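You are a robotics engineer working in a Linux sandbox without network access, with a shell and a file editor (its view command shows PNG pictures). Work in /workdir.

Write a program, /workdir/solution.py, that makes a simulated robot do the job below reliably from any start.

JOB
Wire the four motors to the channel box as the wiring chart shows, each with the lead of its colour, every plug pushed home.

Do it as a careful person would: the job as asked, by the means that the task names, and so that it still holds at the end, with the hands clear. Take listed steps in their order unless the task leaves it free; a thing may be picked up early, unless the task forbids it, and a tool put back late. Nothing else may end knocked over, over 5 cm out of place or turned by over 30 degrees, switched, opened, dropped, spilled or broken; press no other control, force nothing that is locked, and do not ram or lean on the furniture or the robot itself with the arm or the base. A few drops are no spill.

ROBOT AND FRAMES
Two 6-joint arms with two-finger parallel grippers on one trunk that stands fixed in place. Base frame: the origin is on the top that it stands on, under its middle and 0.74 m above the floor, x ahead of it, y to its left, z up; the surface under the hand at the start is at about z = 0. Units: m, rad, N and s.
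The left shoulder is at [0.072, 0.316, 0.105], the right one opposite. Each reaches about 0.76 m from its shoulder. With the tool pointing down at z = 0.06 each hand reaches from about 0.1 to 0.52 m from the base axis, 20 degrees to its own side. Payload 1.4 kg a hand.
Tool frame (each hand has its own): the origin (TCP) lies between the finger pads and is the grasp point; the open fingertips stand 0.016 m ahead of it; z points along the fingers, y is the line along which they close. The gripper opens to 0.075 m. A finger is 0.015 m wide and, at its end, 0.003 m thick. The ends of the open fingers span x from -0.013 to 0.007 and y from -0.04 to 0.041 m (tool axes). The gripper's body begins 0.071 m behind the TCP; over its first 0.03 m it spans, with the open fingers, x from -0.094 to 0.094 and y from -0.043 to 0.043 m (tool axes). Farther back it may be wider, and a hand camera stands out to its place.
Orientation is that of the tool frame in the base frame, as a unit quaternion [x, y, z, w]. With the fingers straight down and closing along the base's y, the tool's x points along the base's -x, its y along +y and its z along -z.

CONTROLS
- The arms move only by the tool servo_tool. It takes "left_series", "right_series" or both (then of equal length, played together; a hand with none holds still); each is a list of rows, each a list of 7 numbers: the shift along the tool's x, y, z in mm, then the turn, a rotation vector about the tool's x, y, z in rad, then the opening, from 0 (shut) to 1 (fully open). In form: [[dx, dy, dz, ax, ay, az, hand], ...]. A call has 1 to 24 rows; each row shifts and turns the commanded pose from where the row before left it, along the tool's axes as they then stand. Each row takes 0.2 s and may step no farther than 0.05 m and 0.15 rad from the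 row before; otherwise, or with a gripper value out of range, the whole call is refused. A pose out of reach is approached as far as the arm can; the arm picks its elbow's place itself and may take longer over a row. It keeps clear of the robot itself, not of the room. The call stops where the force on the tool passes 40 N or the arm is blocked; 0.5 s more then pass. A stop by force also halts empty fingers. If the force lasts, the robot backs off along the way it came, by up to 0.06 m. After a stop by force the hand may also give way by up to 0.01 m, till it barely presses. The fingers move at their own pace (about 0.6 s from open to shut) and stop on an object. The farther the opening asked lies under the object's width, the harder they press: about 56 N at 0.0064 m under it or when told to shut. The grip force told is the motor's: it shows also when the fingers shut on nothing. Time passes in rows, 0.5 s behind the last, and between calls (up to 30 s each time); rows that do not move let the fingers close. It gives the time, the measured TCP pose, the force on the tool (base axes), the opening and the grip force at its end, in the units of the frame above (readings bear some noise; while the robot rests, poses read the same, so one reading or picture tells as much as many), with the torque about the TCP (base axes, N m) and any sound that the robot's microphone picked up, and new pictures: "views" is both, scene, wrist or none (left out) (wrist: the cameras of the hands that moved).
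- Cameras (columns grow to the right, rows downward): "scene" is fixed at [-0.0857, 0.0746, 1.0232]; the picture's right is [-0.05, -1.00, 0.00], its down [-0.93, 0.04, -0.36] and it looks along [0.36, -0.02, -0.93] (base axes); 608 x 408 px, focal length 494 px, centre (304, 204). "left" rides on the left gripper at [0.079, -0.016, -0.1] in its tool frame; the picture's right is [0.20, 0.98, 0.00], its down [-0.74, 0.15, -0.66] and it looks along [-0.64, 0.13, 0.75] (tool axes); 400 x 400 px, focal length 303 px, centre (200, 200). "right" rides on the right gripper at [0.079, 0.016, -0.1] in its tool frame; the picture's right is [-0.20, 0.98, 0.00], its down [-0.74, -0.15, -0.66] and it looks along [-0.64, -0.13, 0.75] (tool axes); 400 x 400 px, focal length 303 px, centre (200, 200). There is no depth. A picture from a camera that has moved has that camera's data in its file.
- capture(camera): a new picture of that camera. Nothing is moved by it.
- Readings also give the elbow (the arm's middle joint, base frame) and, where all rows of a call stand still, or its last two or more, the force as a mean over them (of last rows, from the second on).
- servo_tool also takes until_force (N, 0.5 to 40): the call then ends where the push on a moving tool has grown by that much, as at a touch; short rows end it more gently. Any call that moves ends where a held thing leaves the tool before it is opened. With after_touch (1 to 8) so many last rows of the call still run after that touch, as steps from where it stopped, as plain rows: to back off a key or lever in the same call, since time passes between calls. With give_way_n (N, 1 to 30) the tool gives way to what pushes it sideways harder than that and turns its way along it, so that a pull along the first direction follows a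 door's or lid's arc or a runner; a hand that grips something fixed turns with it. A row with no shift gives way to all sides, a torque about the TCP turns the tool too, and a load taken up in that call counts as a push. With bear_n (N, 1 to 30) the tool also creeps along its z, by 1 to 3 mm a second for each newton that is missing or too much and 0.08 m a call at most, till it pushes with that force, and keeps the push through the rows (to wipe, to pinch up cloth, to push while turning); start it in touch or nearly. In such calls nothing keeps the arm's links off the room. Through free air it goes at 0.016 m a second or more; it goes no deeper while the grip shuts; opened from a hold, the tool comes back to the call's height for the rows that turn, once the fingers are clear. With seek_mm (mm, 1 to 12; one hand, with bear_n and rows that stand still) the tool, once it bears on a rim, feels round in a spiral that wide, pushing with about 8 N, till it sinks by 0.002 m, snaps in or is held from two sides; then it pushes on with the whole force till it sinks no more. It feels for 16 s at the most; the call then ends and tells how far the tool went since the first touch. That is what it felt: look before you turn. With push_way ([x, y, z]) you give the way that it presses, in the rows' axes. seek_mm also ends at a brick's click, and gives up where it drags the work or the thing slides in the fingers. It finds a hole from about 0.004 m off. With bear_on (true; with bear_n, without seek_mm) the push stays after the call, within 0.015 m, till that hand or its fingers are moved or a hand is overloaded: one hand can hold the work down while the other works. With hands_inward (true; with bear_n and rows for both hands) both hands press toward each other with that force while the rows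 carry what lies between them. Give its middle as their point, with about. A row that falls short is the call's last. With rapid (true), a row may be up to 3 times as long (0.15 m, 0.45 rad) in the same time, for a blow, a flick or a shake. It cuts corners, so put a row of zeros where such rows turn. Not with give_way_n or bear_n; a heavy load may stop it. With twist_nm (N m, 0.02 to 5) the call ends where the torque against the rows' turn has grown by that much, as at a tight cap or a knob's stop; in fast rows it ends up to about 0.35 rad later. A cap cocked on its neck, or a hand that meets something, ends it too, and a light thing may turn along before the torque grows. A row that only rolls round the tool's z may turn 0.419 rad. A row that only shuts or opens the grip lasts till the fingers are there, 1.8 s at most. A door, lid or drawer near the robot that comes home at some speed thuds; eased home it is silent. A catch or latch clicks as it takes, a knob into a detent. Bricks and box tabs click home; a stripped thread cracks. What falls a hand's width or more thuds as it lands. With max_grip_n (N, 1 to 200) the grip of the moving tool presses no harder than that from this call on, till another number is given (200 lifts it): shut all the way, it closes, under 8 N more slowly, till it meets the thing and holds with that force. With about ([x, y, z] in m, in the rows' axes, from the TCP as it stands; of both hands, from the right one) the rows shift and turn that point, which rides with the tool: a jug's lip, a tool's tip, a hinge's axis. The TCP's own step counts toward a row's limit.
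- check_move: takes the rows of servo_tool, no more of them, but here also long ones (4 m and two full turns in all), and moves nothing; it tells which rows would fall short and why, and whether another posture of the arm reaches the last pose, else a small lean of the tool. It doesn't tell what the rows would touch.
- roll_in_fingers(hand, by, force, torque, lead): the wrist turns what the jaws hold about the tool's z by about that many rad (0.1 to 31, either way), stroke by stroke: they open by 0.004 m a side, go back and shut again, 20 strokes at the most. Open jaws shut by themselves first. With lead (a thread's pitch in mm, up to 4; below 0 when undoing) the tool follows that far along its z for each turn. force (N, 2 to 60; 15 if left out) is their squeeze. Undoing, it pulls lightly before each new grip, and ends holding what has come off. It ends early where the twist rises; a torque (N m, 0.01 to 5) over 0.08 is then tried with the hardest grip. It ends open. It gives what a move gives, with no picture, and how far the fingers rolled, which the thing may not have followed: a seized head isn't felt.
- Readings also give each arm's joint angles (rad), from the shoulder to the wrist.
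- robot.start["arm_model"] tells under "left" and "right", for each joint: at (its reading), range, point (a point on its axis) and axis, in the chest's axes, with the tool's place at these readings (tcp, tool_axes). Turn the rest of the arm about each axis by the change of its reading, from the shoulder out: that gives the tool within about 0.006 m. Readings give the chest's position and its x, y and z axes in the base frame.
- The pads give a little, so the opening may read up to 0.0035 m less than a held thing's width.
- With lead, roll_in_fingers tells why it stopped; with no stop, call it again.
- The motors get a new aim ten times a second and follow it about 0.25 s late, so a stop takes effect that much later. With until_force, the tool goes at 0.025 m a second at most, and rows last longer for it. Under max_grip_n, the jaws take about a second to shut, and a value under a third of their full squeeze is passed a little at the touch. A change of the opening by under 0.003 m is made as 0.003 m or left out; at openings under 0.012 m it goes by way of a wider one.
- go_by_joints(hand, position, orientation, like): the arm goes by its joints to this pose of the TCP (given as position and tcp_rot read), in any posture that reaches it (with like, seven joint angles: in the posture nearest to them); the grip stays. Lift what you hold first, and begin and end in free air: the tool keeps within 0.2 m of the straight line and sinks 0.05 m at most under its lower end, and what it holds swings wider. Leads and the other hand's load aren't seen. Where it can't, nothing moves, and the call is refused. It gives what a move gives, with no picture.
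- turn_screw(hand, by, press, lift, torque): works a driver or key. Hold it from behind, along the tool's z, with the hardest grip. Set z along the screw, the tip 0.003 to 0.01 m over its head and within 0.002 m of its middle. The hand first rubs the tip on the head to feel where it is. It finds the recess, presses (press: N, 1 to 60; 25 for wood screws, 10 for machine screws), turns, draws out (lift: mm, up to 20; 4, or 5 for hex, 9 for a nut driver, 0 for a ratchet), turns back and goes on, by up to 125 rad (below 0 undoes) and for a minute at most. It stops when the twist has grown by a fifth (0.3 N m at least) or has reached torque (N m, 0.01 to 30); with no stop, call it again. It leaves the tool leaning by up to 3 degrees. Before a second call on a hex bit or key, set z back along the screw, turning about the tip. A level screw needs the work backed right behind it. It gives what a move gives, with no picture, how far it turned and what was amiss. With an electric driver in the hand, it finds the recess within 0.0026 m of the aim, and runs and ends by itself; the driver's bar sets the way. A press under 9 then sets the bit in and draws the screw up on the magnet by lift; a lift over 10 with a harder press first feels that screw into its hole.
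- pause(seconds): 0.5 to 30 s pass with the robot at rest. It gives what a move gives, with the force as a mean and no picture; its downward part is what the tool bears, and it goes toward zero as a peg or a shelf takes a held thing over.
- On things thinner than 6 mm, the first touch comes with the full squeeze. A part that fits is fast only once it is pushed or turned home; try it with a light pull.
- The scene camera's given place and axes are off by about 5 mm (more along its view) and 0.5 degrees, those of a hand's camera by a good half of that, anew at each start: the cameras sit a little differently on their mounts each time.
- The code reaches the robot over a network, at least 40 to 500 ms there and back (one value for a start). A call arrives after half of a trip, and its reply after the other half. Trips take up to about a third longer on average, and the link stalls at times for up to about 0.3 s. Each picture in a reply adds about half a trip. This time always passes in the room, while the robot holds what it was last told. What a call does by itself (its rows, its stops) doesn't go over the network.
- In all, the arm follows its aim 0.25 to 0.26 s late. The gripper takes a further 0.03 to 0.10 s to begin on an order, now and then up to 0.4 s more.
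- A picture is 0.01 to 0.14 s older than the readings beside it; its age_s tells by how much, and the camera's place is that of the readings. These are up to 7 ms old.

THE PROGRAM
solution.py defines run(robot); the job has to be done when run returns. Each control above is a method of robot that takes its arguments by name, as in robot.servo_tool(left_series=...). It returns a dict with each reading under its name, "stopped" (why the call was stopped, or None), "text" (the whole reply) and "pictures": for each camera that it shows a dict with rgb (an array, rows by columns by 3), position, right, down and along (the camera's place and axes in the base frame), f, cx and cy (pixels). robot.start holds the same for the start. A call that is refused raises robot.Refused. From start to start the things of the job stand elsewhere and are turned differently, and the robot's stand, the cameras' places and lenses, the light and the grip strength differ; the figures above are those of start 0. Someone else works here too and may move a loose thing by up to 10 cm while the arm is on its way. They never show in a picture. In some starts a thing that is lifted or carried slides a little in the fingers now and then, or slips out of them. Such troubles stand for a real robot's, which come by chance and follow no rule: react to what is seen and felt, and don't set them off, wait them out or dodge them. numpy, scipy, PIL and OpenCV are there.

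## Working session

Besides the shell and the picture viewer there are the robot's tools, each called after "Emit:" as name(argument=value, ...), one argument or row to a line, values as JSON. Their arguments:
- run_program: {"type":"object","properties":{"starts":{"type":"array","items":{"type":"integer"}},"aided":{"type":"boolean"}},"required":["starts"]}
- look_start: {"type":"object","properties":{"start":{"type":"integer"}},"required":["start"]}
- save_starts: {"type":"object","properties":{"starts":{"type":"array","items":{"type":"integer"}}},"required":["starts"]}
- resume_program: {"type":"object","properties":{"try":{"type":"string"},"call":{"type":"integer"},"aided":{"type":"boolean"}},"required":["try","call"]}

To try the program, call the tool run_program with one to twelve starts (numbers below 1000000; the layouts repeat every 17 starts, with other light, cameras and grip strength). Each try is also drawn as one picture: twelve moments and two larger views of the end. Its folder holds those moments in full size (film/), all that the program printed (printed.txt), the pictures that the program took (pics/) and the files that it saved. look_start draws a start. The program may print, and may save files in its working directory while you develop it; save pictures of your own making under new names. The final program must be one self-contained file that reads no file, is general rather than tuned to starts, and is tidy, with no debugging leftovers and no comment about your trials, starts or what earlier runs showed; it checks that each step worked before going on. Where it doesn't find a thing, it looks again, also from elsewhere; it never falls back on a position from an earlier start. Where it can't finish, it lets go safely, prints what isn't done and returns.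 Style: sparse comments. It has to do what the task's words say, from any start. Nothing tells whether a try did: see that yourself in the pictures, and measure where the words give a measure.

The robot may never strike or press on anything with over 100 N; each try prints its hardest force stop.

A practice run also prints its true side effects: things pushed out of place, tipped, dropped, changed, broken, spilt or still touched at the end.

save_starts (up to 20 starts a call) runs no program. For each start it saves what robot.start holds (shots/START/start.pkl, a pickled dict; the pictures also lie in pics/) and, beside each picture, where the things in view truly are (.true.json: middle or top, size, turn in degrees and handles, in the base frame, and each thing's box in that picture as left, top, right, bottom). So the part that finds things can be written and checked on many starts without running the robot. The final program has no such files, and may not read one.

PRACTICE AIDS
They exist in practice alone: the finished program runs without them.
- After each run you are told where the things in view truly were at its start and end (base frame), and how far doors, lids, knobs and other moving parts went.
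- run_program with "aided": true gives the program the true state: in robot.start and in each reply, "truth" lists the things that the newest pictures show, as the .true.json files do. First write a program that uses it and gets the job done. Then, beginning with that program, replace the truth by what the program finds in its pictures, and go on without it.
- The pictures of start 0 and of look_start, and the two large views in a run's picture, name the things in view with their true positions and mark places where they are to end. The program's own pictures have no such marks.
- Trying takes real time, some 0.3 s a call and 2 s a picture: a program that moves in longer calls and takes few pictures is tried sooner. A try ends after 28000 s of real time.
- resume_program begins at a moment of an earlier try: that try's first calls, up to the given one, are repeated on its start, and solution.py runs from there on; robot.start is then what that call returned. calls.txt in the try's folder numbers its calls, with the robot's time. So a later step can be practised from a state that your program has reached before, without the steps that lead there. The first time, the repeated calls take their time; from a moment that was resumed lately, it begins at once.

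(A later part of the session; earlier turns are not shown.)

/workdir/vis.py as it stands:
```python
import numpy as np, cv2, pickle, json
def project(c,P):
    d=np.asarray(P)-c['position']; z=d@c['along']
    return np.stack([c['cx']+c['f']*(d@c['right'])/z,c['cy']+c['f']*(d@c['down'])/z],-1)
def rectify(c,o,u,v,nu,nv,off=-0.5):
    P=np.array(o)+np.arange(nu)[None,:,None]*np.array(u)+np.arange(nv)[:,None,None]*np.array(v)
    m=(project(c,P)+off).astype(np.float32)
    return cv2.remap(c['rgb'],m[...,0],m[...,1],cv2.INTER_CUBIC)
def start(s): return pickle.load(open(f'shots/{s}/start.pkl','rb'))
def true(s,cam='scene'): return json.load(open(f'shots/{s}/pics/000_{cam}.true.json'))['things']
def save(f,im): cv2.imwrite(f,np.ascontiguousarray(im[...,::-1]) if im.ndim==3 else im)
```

View /workdir/v/a.png

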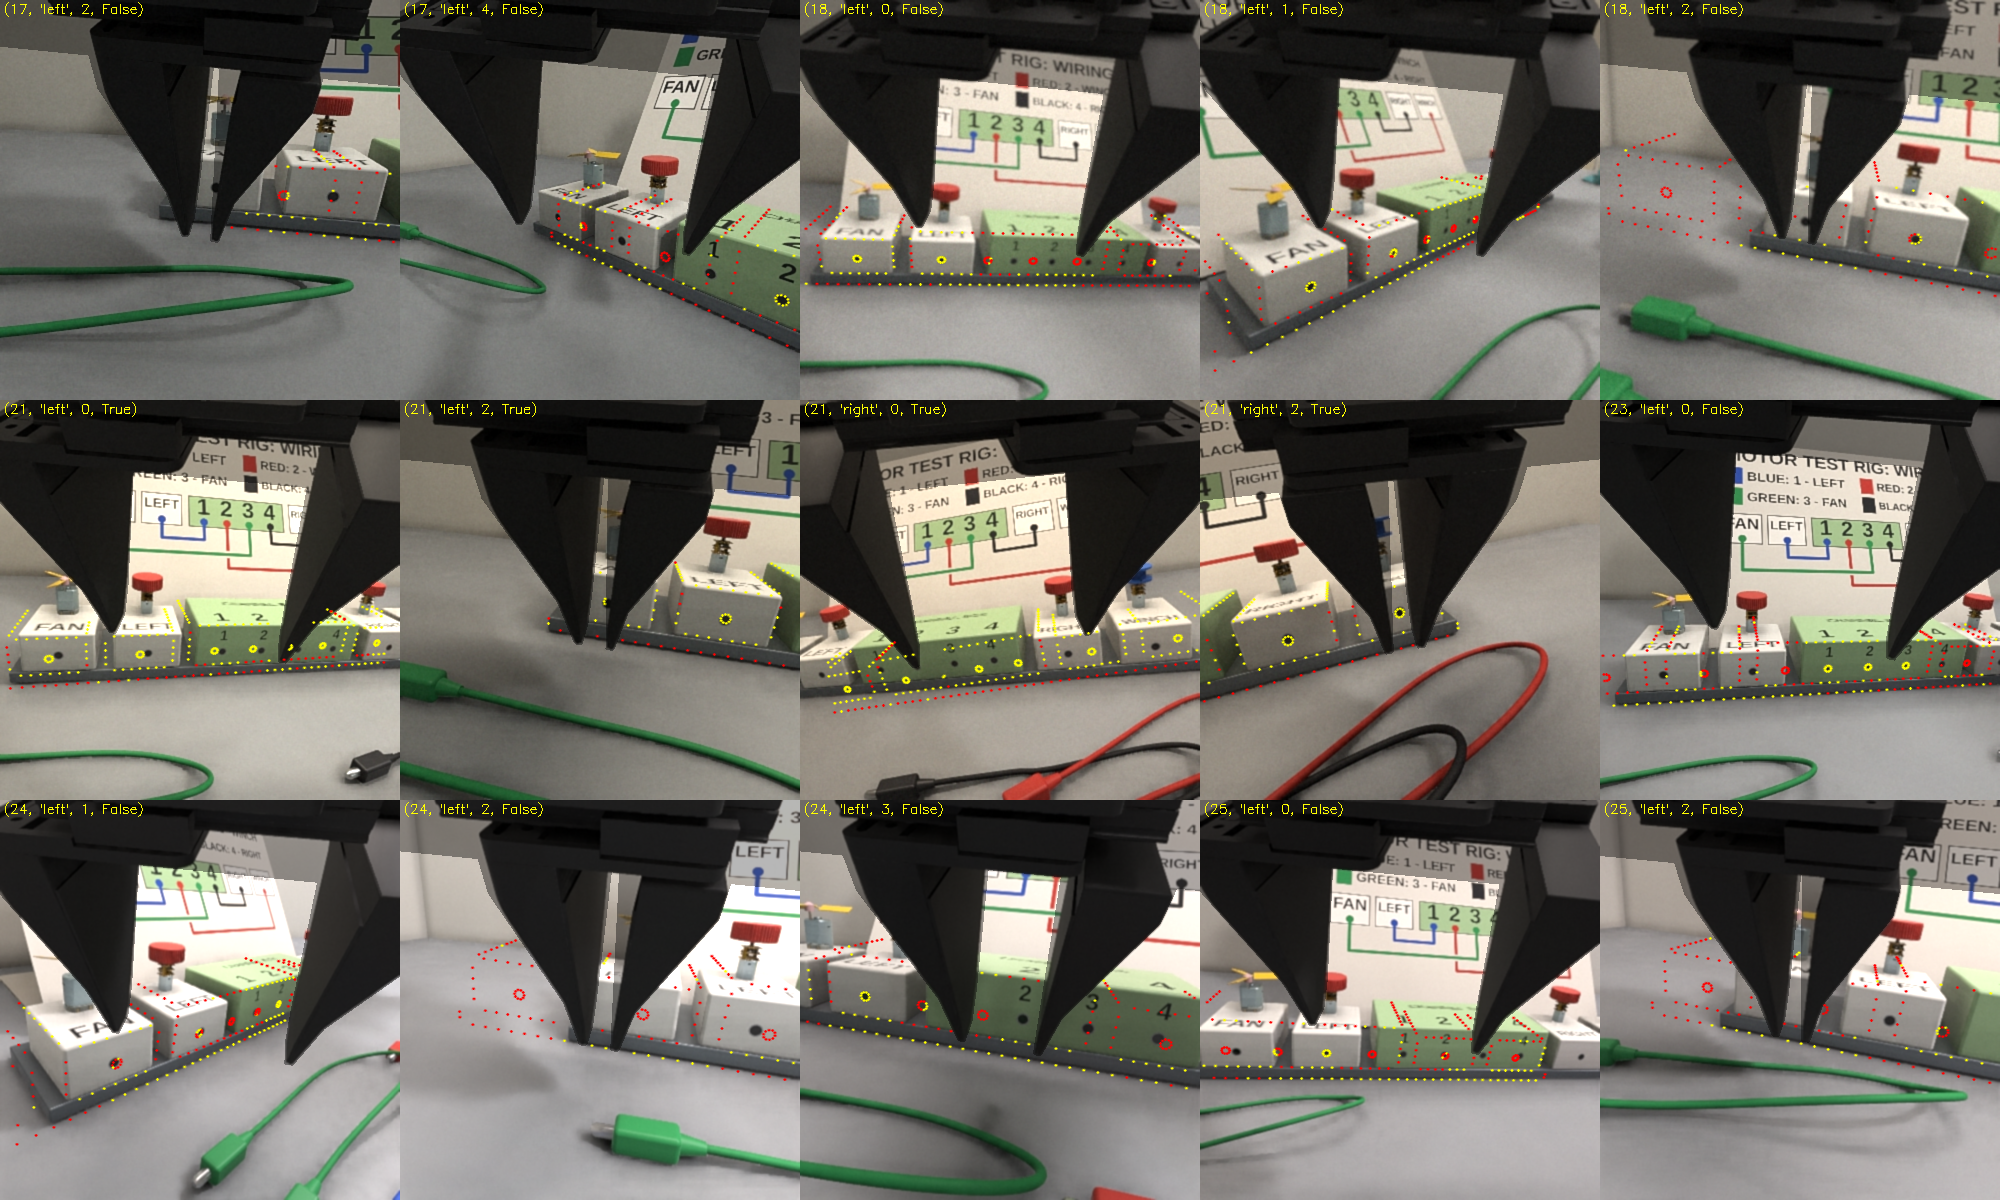

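```bash
cd /workdir && ls && wc -l src/* && cat src/a_head.py src/b_arm.py
```

```text
G.pkl
V.pkl
an1.py
an2.py
an3.py
ba.py
ba2.py
c1.py
ds.py
e10.py
e11.py
e12.py
e13.py
e2.py
e3.py
e4.py
e5.py
e6.py
e7.py
e8.py
e9.py
exparm.py
expbase.py
fing.py
fmt.py
kin.py
mont.py
off.py
pics
reach.py
runs
shots
show.py
solution.py
src
start0
t1.py
t2.py
v
views.pkl
vis.py
   64 src/a_head.py
  155 src/b_arm.py
  202 src/c_vision.py
  120 src/d_rig.py
    5 src/dev.py
  546 total
"""Wires the motors of a test rig to its channel box as the wiring chart shows."""
import cv2
import numpy as np
from scipy.ndimage import map_coordinates
from scipy.optimize import least_squares
from scipy.spatial.transform import Rotation

HANDS = ("left", "right")
UP = np.array([0.0, 0.0, 1.0])


class Setback(Exception):
    """A step did not work out; the job may go on after a fresh look."""


def rot(v):
    angle = np.linalg.norm(v)
    if angle < 1e-12:
        return np.eye(3)
    x, y, z = np.asarray(v) / angle
    k = np.array([[0, -z, y], [z, 0, -x], [-y, x, 0]])
    return np.eye(3) + np.sin(angle) * k + (1 - np.cos(angle)) * k @ k


def rotvec(R):
    return Rotation.from_matrix(R).as_rotvec()


def wrap(angle):
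    return (angle + np.pi) % (2 * np.pi) - np.pi


def frame(p=(0, 0, 0), R=None):
    T = np.eye(4)
    T[:3, 3] = p
    if R is not None:
        T[:3, :3] = R
    return T


def inverse(T):
    return frame(-T[:3, :3].T @ T[:3, 3], T[:3, :3].T)


def apply(T, points):
    return np.asarray(points) @ T[:3, :3].T + T[:3, 3]


def flat(x, y, z, yaw):
    return frame((x, y, z), rot(UP * yaw))


def tool_pose(p, yaw, pitch):
    """Fingers down, leaning by pitch toward the heading yaw; the camera looks that way too."""
    return frame(p, rot(UP * yaw) @ rot([0, np.pi - pitch, 0]))


def shifted(T, by):
    return frame(T[:3, 3] + by, T[:3, :3])


def heading(T):
    return np.arctan2(-T[0, 1], T[1, 1])


# ---------------------------------------------------------------- arms

class Kinematics:
    JOINTS = [0, 1, 3, 4, 5, 6]

    def __init__(self, start, hand):
        model, chest = start["arm_model"][hand], np.array(start["chest position"])
        self.rest, self.limits, points, axes = (
            np.array(model[key])[self.JOINTS] for key in ("at", "range", "point", "axis"))
        self.points = points + chest
        self.axes = axes / np.linalg.norm(axes, axis=1)[:, None]
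        self.tool = frame(model["tcp"] + chest, Rotation.from_matrix(np.transpose(model["tool_axes"])).as_matrix())
        self.base = self.points[0]

    def chain(self, q):
        """The tool's pose and the joints' points and axes."""
        R, t, points, axes = np.eye(3), np.zeros(3), [], []
        for point, axis, turn in zip(self.points, self.axes, q - self.rest):
            points.append(R @ point + t)
            axes.append(R @ axis)
            R = R @ rot(axis * turn)
            t = points[-1] - R @ point
        return frame(t, R) @ self.tool, np.array(points), np.array(axes)

    def pose(self, q):
        return self.chain(q)[0]

    def jacobian(self, q):
        T, points, axes = self.chain(q)
        return T, np.vstack([np.cross(axes, T[:3, 3] - points).T, axes.T])

    def solve(self, goal, seed=None):
        if seed is None:
            out = goal[:3, 3] - 0.18 * goal[:3, 2] - self.base
            bearing = np.arctan2(out[1], out[0])
            seed = [bearing * self.axes[0, 2], 0.3, 1.6, 1.1, 1.57, 0.0]
            roll = self.chain(np.array(seed))[2][5, 2]
            seed[5] = wrap(heading(goal) - bearing) * np.sign(roll)
        q, weight = np.array(seed), np.repeat([1, 0.2], 3)
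        for _ in range(25):
            T, J = self.jacobian(q)
            error = weight * np.r_[goal[:3, 3] - T[:3, 3], rotvec(goal[:3, :3] @ T[:3, :3].T)]
            if np.linalg.norm(error) < 2e-5:
                return q
            J *= weight[:, None]
            step = np.linalg.solve(J.T @ J + 1e-5 * np.eye(6), J.T @ error)
            q = q + step * min(1, 0.5 / np.abs(step).max())
        return None

    def margin(self, q):
        """How far the joints are from their limits and the elbow from being stretched."""
        if q is None:
            return -1.0
        return min((q - self.limits[:, 0]).min(), (self.limits[:, 1] - q).min(), q[2] - 0.3)


class Arm:
    """Steers one arm by its joints, making up for their friction and for the offsets of their readings."""
    STIFFNESS = np.array([80, 80, 80, 13, 10, 10.0])
    FRICTION = np.array([8, 18, 20, 21, 17, 13]) * 1e-3

    def __init__(self, robot, hand):
        self.robot, self.hand = robot, hand
        self.kin = Kinematics(robot.start, hand)
        self.offset = np.zeros(6)
        self.band = np.array([-self.FRICTION, self.FRICTION])
        self.opening, self.sounds, self.adrift = 1.0, [], False
        self.take(robot.start)
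        self.command = self.read_pose

    def take(self, reply):
        hand = self.hand
        angles = np.array(reply[hand + "_joint angles"])[Kinematics.JOINTS]
        self.read_pose = frame(reply[hand + "_position"], self.kin.pose(angles)[:3, :3])
        refined = self.kin.solve(self.read_pose, angles)
        self.q = angles if refined is None else refined
        self.gap = reply[hand + "_finger_gap"]
        self.reply = reply
        if reply.get("heard"):
            self.sounds.append(str(reply["heard"]))

    @property
    def pose(self):
        return self.kin.pose(self.q + self.offset)

    def joints_for(self, goal, seed=None):
        q = self.kin.solve(goal, None if seed is None else seed + self.offset)
        return None if q is None else q - self.offset

    def send(self, aims, rest=2, **options):
        """Plays joint aims as rows; False if the robot stopped on the way."""
        rows = []
        for aim in aims:
            goal = self.kin.pose(aim)
            shift, turn = goal[:3, 3] - self.command[:3, 3], rotvec(self.command[:3, :3].T @ goal[:3, :3])
            count = int(max(np.linalg.norm(shift) / 0.045, np.linalg.norm(turn) / 0.14)) + 1
            for k in range(count):
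                R = self.command[:3, :3] @ rot(turn * k / count)
                rows.append(np.r_[R.T @ shift * 1000 / count, turn / count, self.opening].tolist())
            self.command, self.aim = goal, aim
        rows += [[0.0] * 6 + [self.opening]] * rest
        for k in range(0, len(rows), 24):
            self.take(self.robot.servo_tool(**{self.hand + "_series": rows[k:k + 24]}, **options))
            if self.reply["stopped"]:
                self.command, self.aim, self.adrift = self.read_pose, self.q, True
                return False
        return True

    def follow(self, path, rest=2, learn=True):
        """Runs through joint readings, with each aim led ahead by the joint's friction."""
        path = np.array([self.q, *path])
        speed = np.diff(path, axis=0)
        way = np.clip(np.vstack([speed, speed[-1:]]) * len(speed) / 0.002, -1, 1)
        aims = path + self.band.mean(0) + way * (self.band[1] - self.band[0]) / 2
        before = self.q
        if not self.send(aims, rest):
            return False
        lag = aims[-1] - self.q
        if learn and rest >= 2:
            for side, sign in enumerate((-1, 1)):
                moved = (sign * way[-1] >= 1) & (sign * (self.q - before) > 0.004) & (abs(lag) < 0.06)
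                self.band[side, moved] += 0.4 * (lag - self.band[side])[moved]
        return True

    def line(self, start, goal, seed, step=0.035):
        """Joint readings along a straight line, or None where it leaves the arm's range."""
        end = self.joints_for(goal)
        if self.kin.margin(end) < 0.03:
            return None
        joints = self.kin.chain(end)[2][:, 2] * (end - seed)
        swing = np.sign(self.kin.axes[0, 2]) * (end - seed)[0] + joints[5]
        swing += wrap(heading(goal) - heading(start) - swing)
        lean = rotvec(start[:3, :3].T @ rot(-UP * swing) @ goal[:3, :3])
        shift = goal[:3, 3] - start[:3, 3]
        count = int(max(np.linalg.norm(shift) / step, (abs(swing) + np.linalg.norm(lean)) / 0.12)) + 1
        path = [seed]
        for t in np.arange(1, count + 1) / count:
            R = rot(UP * swing * t) @ start[:3, :3] @ rot(lean * t)
            path.append(self.joints_for(frame(start[:3, 3] + shift * t, R), path[-1]))
            if self.kin.margin(path[-1]) < 0.03 or np.abs(path[-1] - path[-2]).max() > 0.45:
                return None
        return path[1:]

    def move(self, goal, step=0.035, **options):
        path = self.line(self.pose, goal, self.q, step)
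        if path is None:
            raise Setback("a pose is out of reach")
        if not self.follow(path, **options):
            raise Setback("the arm was stopped")

    def set_opening(self, opening):
        self.opening = opening
        self.send([], rest=2)
```

```bash
cd /workdir && cat src/c_vision.py src/d_rig.py src/dev.py
```

```text
# ---------------------------------------------------------------- pictures and outlines

def camera_pose(data):
    axes = np.transpose([data["right"], data["down"], data["along"]])
    return frame(data["position"], Rotation.from_matrix(axes).as_matrix())


def nudged(T, x):
    """T shifted by x[:3] and turned about its own origin by x[3:]."""
    return frame(T[:3, 3] + x[:3], rot(x[3:]) @ T[:3, :3])


def corners(low, high):
    return np.array([(x, y, z) for x in (low[0], high[0]) for y in (low[1], high[1]) for z in (low[2], high[2])])


def sample(image, uv):
    return map_coordinates(image, [uv[..., 1], uv[..., 0]], order=1, mode="nearest")


def disc(radius):
    return cv2.getStructuringElement(cv2.MORPH_ELLIPSE, (2 * radius + 1, 2 * radius + 1))


def finger_parts(gap):
    """Convex pieces of the two fingers, in the tool frame."""
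    knee = [(5.7, 0, -10.7), (5.7, 7.4, -10.7), (-15, 0, 5.6)]
    tip = knee + [(5.7, 0, 16), (5.7, 2.7, 16), (-5.1, 0, 16)]
    shank = knee + [(5.7, 25.1, -53), (5.7, 25.1, -72), (5.7, 0, -72), (-51, 0, -47.5)]
    return [(np.array(part) * 1e-3 + [0, gap / 2, 0]) * [1, side, 1] for side in (1, -1) for part in (tip, shank)]


class Picture:
    def __init__(self, data, pose=None):
        self.rgb = cv2.GaussianBlur(data["rgb"].astype(np.float32), (0, 0), 0.6)
        self.grey = self.rgb.mean(2)
        self.f, self.centre = data["f"], np.array([data["cx"], data["cy"]]) - 0.5
        self.pose = camera_pose(data) if pose is None else pose
        self.free = np.ones(self.grey.shape, np.float32)

    def pixels(self, points):
        """Pixels of points given in the camera's frame."""
        return points[..., :2] / np.maximum(points[..., 2:], 0.01) * self.f + self.centre

    def project(self, points):
        return self.pixels(apply(inverse(self.pose), points))

    def on_plane(self, uv, z):
        rays = np.c_[(uv - self.centre) / self.f, np.ones(len(uv))] @ self.pose[:3, :3].T
        return self.pose[:3, 3] + rays * (z - self.pose[2, 3]) / np.minimum(rays[:, 2:], -0.02)

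    def shows(self, uv):
        inside = (uv > 2).all(-1) & (uv < np.array(self.grey.shape[::-1]) - 3).all(-1)
        return inside & (sample(self.free, uv) > 0.9)

    def cover(self, T, parts, margin=2):
        """Marks the pixels of convex parts as hidden; T leads from their frame to the camera's."""
        hidden = np.zeros(self.grey.shape, np.uint8)
        for part in parts:
            hull = cv2.convexHull(np.round(self.pixels(apply(T, part)) * 8).astype(np.int32))
            cv2.fillConvexPoly(hidden, hull, 1, shift=3)
        self.free = self.free * (1 - cv2.dilate(hidden, disc(margin)))

    def tint(self, colour):
        """How strongly each pixel leans to red, green or blue, whatever its brightness."""
        k = ("red", "green", "blue").index(colour)
        own = self.rgb[..., k]
        return (own - np.delete(self.rgb, k, 2).max(2)) / (own + 12)

    def silhouette(self, T, parts, spacing):
        """Points on the outline of convex parts, with its outward normals in the picture."""
        corner_uv = [self.pixels(apply(T, part)).astype(np.float32) for part in parts]
        hulls = [cv2.convexHull(uv, returnPoints=False)[:, 0] for uv in corner_uv]
        points, normals = [], []
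        for part, uv, hull in zip(parts, corner_uv, hulls):
            others = [other[order] for other, order in zip(corner_uv, hulls) if other is not uv]
            for i, j in zip(hull, np.roll(hull, -1)):
                along = uv[j] - uv[i]
                length = np.linalg.norm(along)
                if length < 1.5:
                    continue
                normal, count = np.array([along[1], -along[0]]) / length, int(length / spacing) + 1
                for t in (np.arange(count) + 0.5) / count:
                    outside = (uv[i] + along * t + normal * 1.5).tolist()
                    if all(cv2.pointPolygonTest(other, outside, False) < 0 for other in others):
                        points.append(part[i] + (part[j] - part[i]) * t)
                        normals.append(normal)
        return np.reshape(points, (-1, 3)), np.reshape(normals, (-1, 2))


class OutlineFit:
    """Fits a model's edges to a picture.

    place(x) leads from the model's frame to the camera's, and x has the covariance spread.
    marks(T) gives points on the model's edges, the ways in which image rises there, and their errors in pixels.
    """

    def __init__(self, picture, image, place, marks, spread, least_rise):
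        self.picture, self.image, self.place, self.marks = picture, image, place, marks
        self.spread, self.least_rise = spread, least_rise
        self.x = np.zeros(len(spread))

    def lay(self, x):
        T = self.place(x)
        points, normals, errors = self.marks(T)
        return points, self.picture.pixels(apply(T, points)), normals, errors

    def slopes(self, points, uv):
        moved = [self.picture.pixels(apply(self.place(self.x + step), points)) for step in 1e-5 * np.eye(len(self.x))]
        return (np.stack(moved, -1) - uv[..., None]) / 1e-5

    def search(self, span, trials):
        """Finds a first guess by sliding a number of likely outlines over the picture."""
        smooth = cv2.GaussianBlur(self.image, (0, 0), 1.5)
        gy, gx = np.gradient(smooth)
        rises = [np.pad(np.clip((gx * np.cos(a) + gy * np.sin(a)) / self.least_rise, -1, 1) * self.picture.free, span)
                 for a in np.arange(12) * np.pi / 6]
        random, best, size = np.random.default_rng(0), -np.inf, 2 * span + 1
        for trial in range(trials):
            x = random.multivariate_normal(np.zeros(len(self.x)), self.spread) * (trial > 0)
            points, uv, normals, _ = self.lay(x)
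            inside = (uv > 0).all(1) & (uv < np.array(self.image.shape[::-1]) - 1).all(1)
            ways = np.round(np.arctan2(normals[:, 1], normals[:, 0]) * 6 / np.pi).astype(int) % 12
            score = np.zeros((size, size), np.float32)
            for (u, v), way in zip(np.round(uv[inside]).astype(int), ways[inside]):
                score += rises[way][v:v + size, u:u + size]
            if inside.any() and score.max() > best:
                best, self.x = score.max(), x
                found = points[inside], uv[inside], np.array(np.unravel_index(score.argmax(), score.shape)[::-1]) - span
        if best > -np.inf:
            for _ in range(3):
                uv = self.picture.pixels(apply(self.place(self.x), found[0]))
                J = self.slopes(found[0], uv).reshape(-1, len(self.x))
                weight = np.linalg.inv(self.spread) * len(uv)
                miss = (found[1] + found[2] - uv).ravel()
                self.x = self.x + np.linalg.solve(J.T @ J + weight, J.T @ miss - weight @ self.x)
        return self

    def edges(self, uv, normals, reach):
        steps = np.arange(-reach - 2, reach + 2.01, 0.25)
        line = uv[:, None] + normals[:, None] * steps[:, None]
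        values, clear = sample(self.image, line), self.picture.shows(line)
        rise, steps = (values[:, 8:] - values[:, :-8]) * (clear[:, 8:] & clear[:, :-8]), steps[4:-4]
        peak = (rise * (1 - 0.3 * (steps / reach) ** 2) * (abs(steps) <= reach)).argmax(1)
        top = rise[np.arange(len(uv)), peak]
        weight = np.maximum(rise - 0.6 * top[:, None], 0) * (abs(steps - steps[peak, None]) <= 2)
        return (weight * steps).sum(1) / (weight.sum(1) + 1e-9), top > self.least_rise

    def refine(self, reaches):
        """Afterwards seen counts the marks in view, and share tells how many of them lie on an edge."""
        prior = np.linalg.inv(self.spread)
        for reach in reaches:
            points, uv, normals, errors = self.lay(self.x)
            shown = self.picture.shows(uv + 1.5 * normals) & self.picture.shows(uv - 1.5 * normals)
            points, uv, normals, errors = points[shown], uv[shown], normals[shown], errors[shown]
            offsets, found = self.edges(uv, normals, reach)
            J, step = (self.slopes(points, uv) * normals[..., None]).sum(1), np.zeros(len(self.x))
            for _ in range(6):
                miss = (offsets - J @ step) / np.maximum(errors, reach / 3)
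                weight = found / np.maximum(errors, reach / 4) ** 2 / (1 + miss ** 2)
                normal = J.T @ (weight[:, None] * J) + prior
                step = np.linalg.solve(normal, J.T @ (weight * offsets) - prior @ self.x)
            self.x = self.x + step
        self.points, self.misses = points, np.where(found, offsets - J @ step, np.inf)
        self.seen, self.remaining = len(points), np.linalg.inv(normal)
        self.share = (abs(self.misses) < 0.7 + errors / 2).sum() / max(self.seen, 1)
        return self


class HandCamera:
    """The camera of an arm, with its place on the hand measured from the outline of the fingers."""
    RAIL = corners((-0.05, -0.1, -0.08), (0.012, 0.1, -0.066))

    def __init__(self, arm, start):
        self.arm = arm
        self.mount = inverse(arm.read_pose) @ camera_pose(start["pictures"][arm.hand])
        self.spread = np.diag([0.004] * 3 + [0.004] * 3) ** 2
        self.sightings = 0

    def measure_mount(self, picture):
        def marks(T):
            points, normals = picture.silhouette(T, finger_parts(self.arm.gap), 5)
            low = points[:, 2] > -0.04
            return points[low], normals[low], np.full(low.sum(), 0.7)

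        fit = OutlineFit(picture, np.sqrt(picture.grey), lambda x: inverse(nudged(self.mount, x)), marks,
                         self.spread, 0.4)
        fit = fit.refine((3, 2, 2)) if self.sightings else fit.search(24, 12).refine((6, 4, 3, 2, 2))
        if fit.share > 0.7:
            self.mount, self.spread = nudged(self.mount, fit.x), fit.remaining + 1e-8 * np.eye(6)
            self.sightings += 1

    def look(self):
        self.arm.send([], rest=1, views="wrist")
        picture = Picture(self.arm.reply["pictures"][self.arm.hand])
        if self.sightings < 3 and self.arm.gap > 0.06:
            self.measure_mount(picture)
        picture.pose = self.arm.pose @ self.mount
        picture.cover(inverse(self.mount), finger_parts(self.arm.gap) + [self.RAIL], 1 if self.sightings else 12)
        return picture


# ---------------------------------------------------------------- the rig

class Rig:
    """Keeps the rig's pose and the offsets of the arms' joint readings, both measured from pictures of the rig.

    The rig's frame has its origin on the table under the middle of the socket face, with x into the sockets.
    """
    SOCKETS = {"FAN": 0.205, "LEFT": 0.13, "1": 0.06, "2": 0.02, "3": -0.02, "4": -0.06, "RIGHT": -0.13, "WINCH": -0.205}
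    SOCKET_HEIGHT, SOCKET_RADIUS = 0.028, 0.003
    PLATE = np.array([(0, -0.245, 0.002), (0.085, 0.245, 0.0135)])
    BOXES = np.array([[(0, y - 0.0297, 0.0135), (0.07, y + 0.0297, 0.047)] for y in (0.205, 0.13, -0.13, -0.205)]
                     + [[(0, -0.0853, 0.0135), (0.074, 0.0853, 0.055)]])
    JOINT_ERRORS = np.radians([0.8, 0.8, 0.8, 2.5, 2.5, 2.5])
    VIEW_ERRORS = np.array([0.001] * 3 + [0.006] * 3)

    def __init__(self, arms):
        self.arms, self.place, self.taken = arms, np.zeros(3), set()
        self.spread = np.diag(np.r_[self.JOINT_ERRORS, self.JOINT_ERRORS, 0, 0, 0]) ** 2
        self.edges = self.list_edges()

    @property
    def pose(self):
        return flat(self.place[0], self.place[1], 0, self.place[2])

    def socket(self, name):
        return np.array([0, self.SOCKETS[name], self.SOCKET_HEIGHT])

    def list_edges(self):
        """Rows of point, direction, brighter side, error in pixels and socket number."""
        rows = []

        def edge(a, b, bright, error):
            a, b = np.array(a), np.array(b)
            count = int(np.linalg.norm(b - a) / 0.009) + 1
            rows.extend([*(a + (b - a) * t), *(b - a), *bright, error, -1] for t in np.arange(1, count + 1) / (count + 1))

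        for (front, right, low), (back, left, top) in self.BOXES:
            edge((front, right, low), (front, left, low), UP, 0.8)
            edge((front, right, top), (front, left, top), UP, 2.0)
            for y, inward in ((right, 1), (left, -1)):
                edge((front, y, low), (front, y, top), (0, inward, 0), 2.0)
                edge((front, y, top), (back, y, top), (0, inward, 0), 1.5)
        (front, right, low), (_, left, top) = self.PLATE
        edge((front, right, low), (front, left, low), -UP, 2.0)
        for y in (right, left):
            edge((front, y, low), (front, y, top), (0, y, 0), 1.5)
        for k, name in enumerate(self.SOCKETS):
            for a in np.arange(10) * np.pi / 5:
                out = np.array([0, np.cos(a), np.sin(a)])
                rows.append([*(self.socket(name) + out * self.SOCKET_RADIUS), 0, -out[2], out[1], *out, 0.5, k])
        return np.array(rows)

    def marks(self, picture, T):
        taken = [k for k, name in enumerate(self.SOCKETS) if name in self.taken]
        rows = self.edges[~np.isin(self.edges[:, 10], taken)]
        sight = inverse(T)[:3, 3] - rows[:, :3] + 1e-9
        entry = (self.BOXES[:, None] + [[0.001], [-0.001]] - rows[None, :, None, :3]) / sight[None, :, None]
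        near, far = entry.min(2).max(2), entry.max(2).min(2)
        rows = rows[~((near < far) & (far > 0)).any(0) & (apply(T, rows[:, :3])[:, 2] > 0.04)]
        uv, along, bright = (picture.pixels(apply(T, rows[:, :3] + 1e-4 * way)) for way in (0, rows[:, 3:6], rows[:, 6:9]))
        normals = (along - uv)[:, ::-1] * [1, -1]
        normals *= (np.sign(((bright - uv) * normals).sum(1)) / (np.linalg.norm(normals, axis=1) + 1e-12))[:, None]
        return rows[:, :3], normals, rows[:, 9]

    def doubt(self, shift, turn):
        self.spread[12:, 12:] += np.diag([shift, shift, turn]) ** 2

    def measure(self, arm, picture, span=0, trials=1):
        """Corrects the picture's pose, the rig's and the arm's offsets; False if the rig is not where expected."""
        eye = picture.pose[:3, 3]
        _, points, axes = arm.kin.chain(arm.q + arm.offset)
        first, H = 6 * HANDS.index(arm.hand), np.zeros((6, 15))
        H[:, first:first + 6] = np.vstack([np.cross(axes, eye - points).T, axes.T])
        H[:2, 12:14] = -np.eye(2)
        H[:, 14] = -np.r_[np.cross(UP, eye - self.pose[:3, 3]), UP]
        spread, rig = H @ self.spread @ H.T + np.diag(self.VIEW_ERRORS ** 2), self.pose
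        fit = OutlineFit(picture, np.sqrt(picture.grey), lambda x: inverse(nudged(picture.pose, x)) @ rig,
                         lambda T: self.marks(picture, T), spread, 0.3)
        if span:
            fit.search(span, trials)
        self.fit = fit.refine((6, 4, 3, 2, 2))
        on_sockets = np.hypot(fit.points[:, 0], fit.points[:, 2] - self.SOCKET_HEIGHT) < 1.01 * self.SOCKET_RADIUS
        if fit.seen < 30 or fit.share < 0.5 or (on_sockets.sum() > 5 and np.median(abs(fit.misses[on_sockets])) > 1.5):
            return False
        gain = self.spread @ H.T @ np.linalg.inv(spread)
        change = gain @ fit.x
        self.spread -= gain @ (spread - fit.remaining) @ gain.T
        for k, hand in enumerate(HANDS):
            self.arms[hand].offset = self.arms[hand].offset + change[6 * k:6 * k + 6]
        self.place = self.place + change[12:]
        picture.pose = self.pose @ inverse(fit.place(fit.x))
        return True

    def guesses(self, picture):
        """Where the rig may stand, judged by patches with the pale green of the channel box."""
        tint = picture.tint("green")
        pale = (tint > 0.08) & (tint < 0.33) & (picture.grey > 0.5 * np.median(picture.grey)) & (picture.free > 0)
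        pale = cv2.morphologyEx(pale.astype(np.uint8), cv2.MORPH_OPEN, disc(2))
        count, labels = cv2.connectedComponents(cv2.morphologyEx(pale, cv2.MORPH_CLOSE, disc(2)))
        found = []
        for k in range(1, count):
            points = picture.on_plane(np.argwhere(labels == k)[:, ::-1], 0.045)
            middle = np.median(points, 0)
            if len(points) > 100 and 0.2 < middle[0] < 0.62 and abs(middle[1]) < 0.5:
                found.append((len(points), np.percentile(points[:, 0], 15), middle[1]))
        return [np.array([x, y, 0.0]) for _, x, y in sorted(found, reverse=True)]

    def find(self, arm, picture):
        """Looks for the rig anywhere in the picture."""
        before = self.place, self.spread.copy()
        for guess in self.guesses(picture)[:2]:
            self.place = guess
            self.spread[12:], self.spread[:, 12:] = 0, 0
            self.doubt(0.025, 0.06)
            if self.measure(arm, picture, 40, 60):
                return True
        self.place, self.spread = before
        return False

import pickle, time
LOG=[]
OUT=open('out.txt','w')
def say(*a): print(*[np.round(x,4) if isinstance(x,np.ndarray) else x for x in a],file=OUT,flush=True)
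np.set_printoptions(suppress=True,linewidth=200)
```

```bash
cd /workdir && cat off.py ds.py t2.py e13.py
```

```text
import glob
for f in sorted(glob.glob('src/[a-h]_*.py')): exec(compile(open(f).read(),f,'exec'))
from ds import *
import time
np.set_printoptions(suppress=True,linewidth=200,precision=2)
class Fake:
    def __init__(s,start): s.start=start
    def servo_tool(s,**k): return s.next
def setup(L):
    R=Fake(L[0]); arms={h:Arm(R,h) for h in HANDS}; cams={h:HandCamera(arms[h],L[0]) for h in HANDS}
    return R,arms,cams,Rig(arms)
def draw(fit,k=1):
    p=fit.picture; im=cv2.resize(np.clip(p.rgb*(0.6+0.4*p.free[...,None])*1.2,0,255).astype(np.uint8),None,fx=k,fy=k,interpolation=cv2.INTER_CUBIC)
    for uv,m in zip(p.pixels(apply(fit.place(fit.x),fit.points)),fit.misses): cv2.circle(im,tuple(np.round(((uv+.5)*k-.5)*8).astype(int)),6,(255,255,0) if abs(m)<1.2 else (255,0,0),-1,cv2.LINE_AA,3)
    return im[::-1,::-1]
import pickle,glob,cv2,numpy as np
from vis import save
RUNS={s:('runs/015_start%d'%s if s<25 else 'runs/016_start%d'%s) for s in range(17,34)}
def load(s): return pickle.load(open(RUNS[s]+'/log.pkl','rb'))
def grid(ims,cols):
    ims=list(ims)+[np.zeros_like(ims[0])]*(-len(ims)%cols)
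    return np.vstack([np.hstack(ims[i:i+cols]) for i in range(0,len(ims),cols)])
def label(im,t):
    im=np.ascontiguousarray(im).copy(); cv2.putText(im,str(t),(3,13),0,0.45,(255,255,0)); return im
from off import *
import sys
G,X=pickle.load(open('G.pkl','rb')); ims=[]; ALL=[]
for n,st in enumerate(RUNS):
    L=load(st); R,arms,cams,rig=setup(L); t0=time.time(); line=''
    tr=[t for o in L for t in o['truth'] if t['name']=='motor test rig'][0]
    found=False
    for j,h in enumerate(HANDS):
        m0=cams[h].mount.copy(); os=[o for o in L if o.get('hand')==h]
        for o in [o for o in os if o['tag']=='survey']: R.next=o; cams[h].look()
        line+=' %s m%d %s'%(h[0],cams[h].sightings,((cams[h].mount-m0)[:3,3]*1000-X[2*n+j,:3]).round(1))
        for i,o in enumerate([o for o in os if o['tag']=='rig']):
            R.next=o; p=cams[h].look(); rig.fit=None
            ok=rig.find(arms[h],p) if not found else rig.measure(arms[h],p,40 if i==0 else 10,20 if i==0 else 4)
            found|=ok; f=rig.fit
            line+=' %s%d'%('' if ok else '!',f.share*100 if f else -1)
            if ok: ALL.append((st,h,o,f,arms[h].q.copy(),cams[h].mount,rig.pose))
            if f and (not ok or st==21 and i in(0,2)): ims.append(label(draw(f),(st,h,i,ok)))
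    print(st,line,'rig err',(rig.place[:2]-tr['centre'][:2]+[0.0422,0])*1000,round(np.degrees(rig.place[2])-tr['yaw']-90,1),round(time.time()-t0,1))
    print('      ',np.degrees(arms['left'].offset),np.degrees(arms['right'].offset))
pickle.dump([(st,h,o['pictures'][h],f.picture.free.astype(np.uint8),inverse(rp)@f.picture.pose,q,m,o[h+'_force']) for st,h,o,f,q,m,rp in ALL],open('views.pkl','wb'))
save('v/a.png',grid(ims[:15],5))
r=np.radians
def run(robot):
  try:
    L,R=[Arm(robot,h) for h in HANDS]; LOG.append(robot.start); robot.start['tag']='start'
    T=robot.start['truth']
    tr=lambda n:[t for t in T if t['name']==n]
    x0,y0,_=(tr('motor test rig') or [{'centre':[0.44,0.2,0]}])[0]['centre']; xc,yc,_=(tr('wiring chart') or [{'centre':[0.6,y0,0]}])[0]['centre']; dx=x0-0.44
    def go(A,p,yaw,pit,tag=None,g=None):
        G=tool_pose(p,r(yaw),r(pit))
        if g is not None: A.opening=g
        try: A.move(G)
        except Setback as e: say('skip',A.hand,tag,p,yaw,e); return False
        if tag:
            A.send([],rest=1,views='wrist'); o=A.reply; o['tag']=tag; o['hand']=A.hand; o['pictures']={A.hand:o['pictures'][A.hand]}; LOG.append(o)
        return True
    go(R,(0.3,-0.3,0.18),0,20); go(L,(0.22,0.5,0.16),30,15)
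    o=robot.capture(camera='scene'); o['tag']='scene'; LOG.append(o); T=T+[t for t in o['truth'] if not any(t['name']==u['name'] and np.linalg.norm(np.subtract(t['centre'],u['centre']))<0.01 for u in T)]
    def hover(A,cols):
        for c in cols:
            if not tr(c+' lead') or not tr(c+' plug'): continue
            P=np.array(tr(c+' plug')[0]['centre']); d=P-tr(c+' lead')[0]['centre']; yaw=np.degrees(np.arctan2(d[1],d[0]))
            go(A,P+[0,-0.015,0.05],yaw,30,'hover',0.42) or go(A,P+[0,-0.015,0.05],60,30,'hover',0.42)
        A.opening=1
    go(L,(0.27,0.42,0.15),70,15,'survey'); go(L,(0.27,0.27,0.15),80,15,'survey'); hover(L,('green','blue'))
    go(L,(0.27,0.3,0.15),-70,15,'survey')
    go(L,(0.27+dx,y0+0.12,0.12),-20,30,'rig'); go(L,(0.33+dx,y0+0.2,0.09),-55,30,'rig'); go(L,(0.33+dx,y0+0.205,0.05),0,30,'rig',0.15); go(L,(0.33+dx,y0+0.02,0.05),0,30,'rig',0.42)
    go(L,(0.32+dx,y0+0.08,0.09),35,30,'rig',1); go(L,(0.3+dx,yc,0.22),0,48,'chart'); go(L,(0.22,0.5,0.16),30,15)
    go(R,(0.27,-0.15,0.15),80,15,'survey'); go(R,(0.24,0.0,0.13),80,20,'survey'); hover(R,('red','black'))
    go(R,(0.27,-0.1,0.15),-40,15,'survey')
    go(R,(0.27+dx,y0-0.12,0.12),20,30,'rig'); go(R,(0.33+dx,y0-0.2,0.09),55,30,'rig'); go(R,(0.33+dx,y0-0.205,0.05),0,30,'rig',0.15); go(R,(0.33+dx,min(0.08,y0-0.06),0.05),0,30,'rig',0.42)
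    go(R,(0.32+dx,y0-0.14,0.09),-25,30,'rig',1); go(R,(0.3+dx,min(yc,0.0),0.22),15,48,'chart')
  finally:
    pickle.dump(LOG,open('log.pkl','wb'))
```

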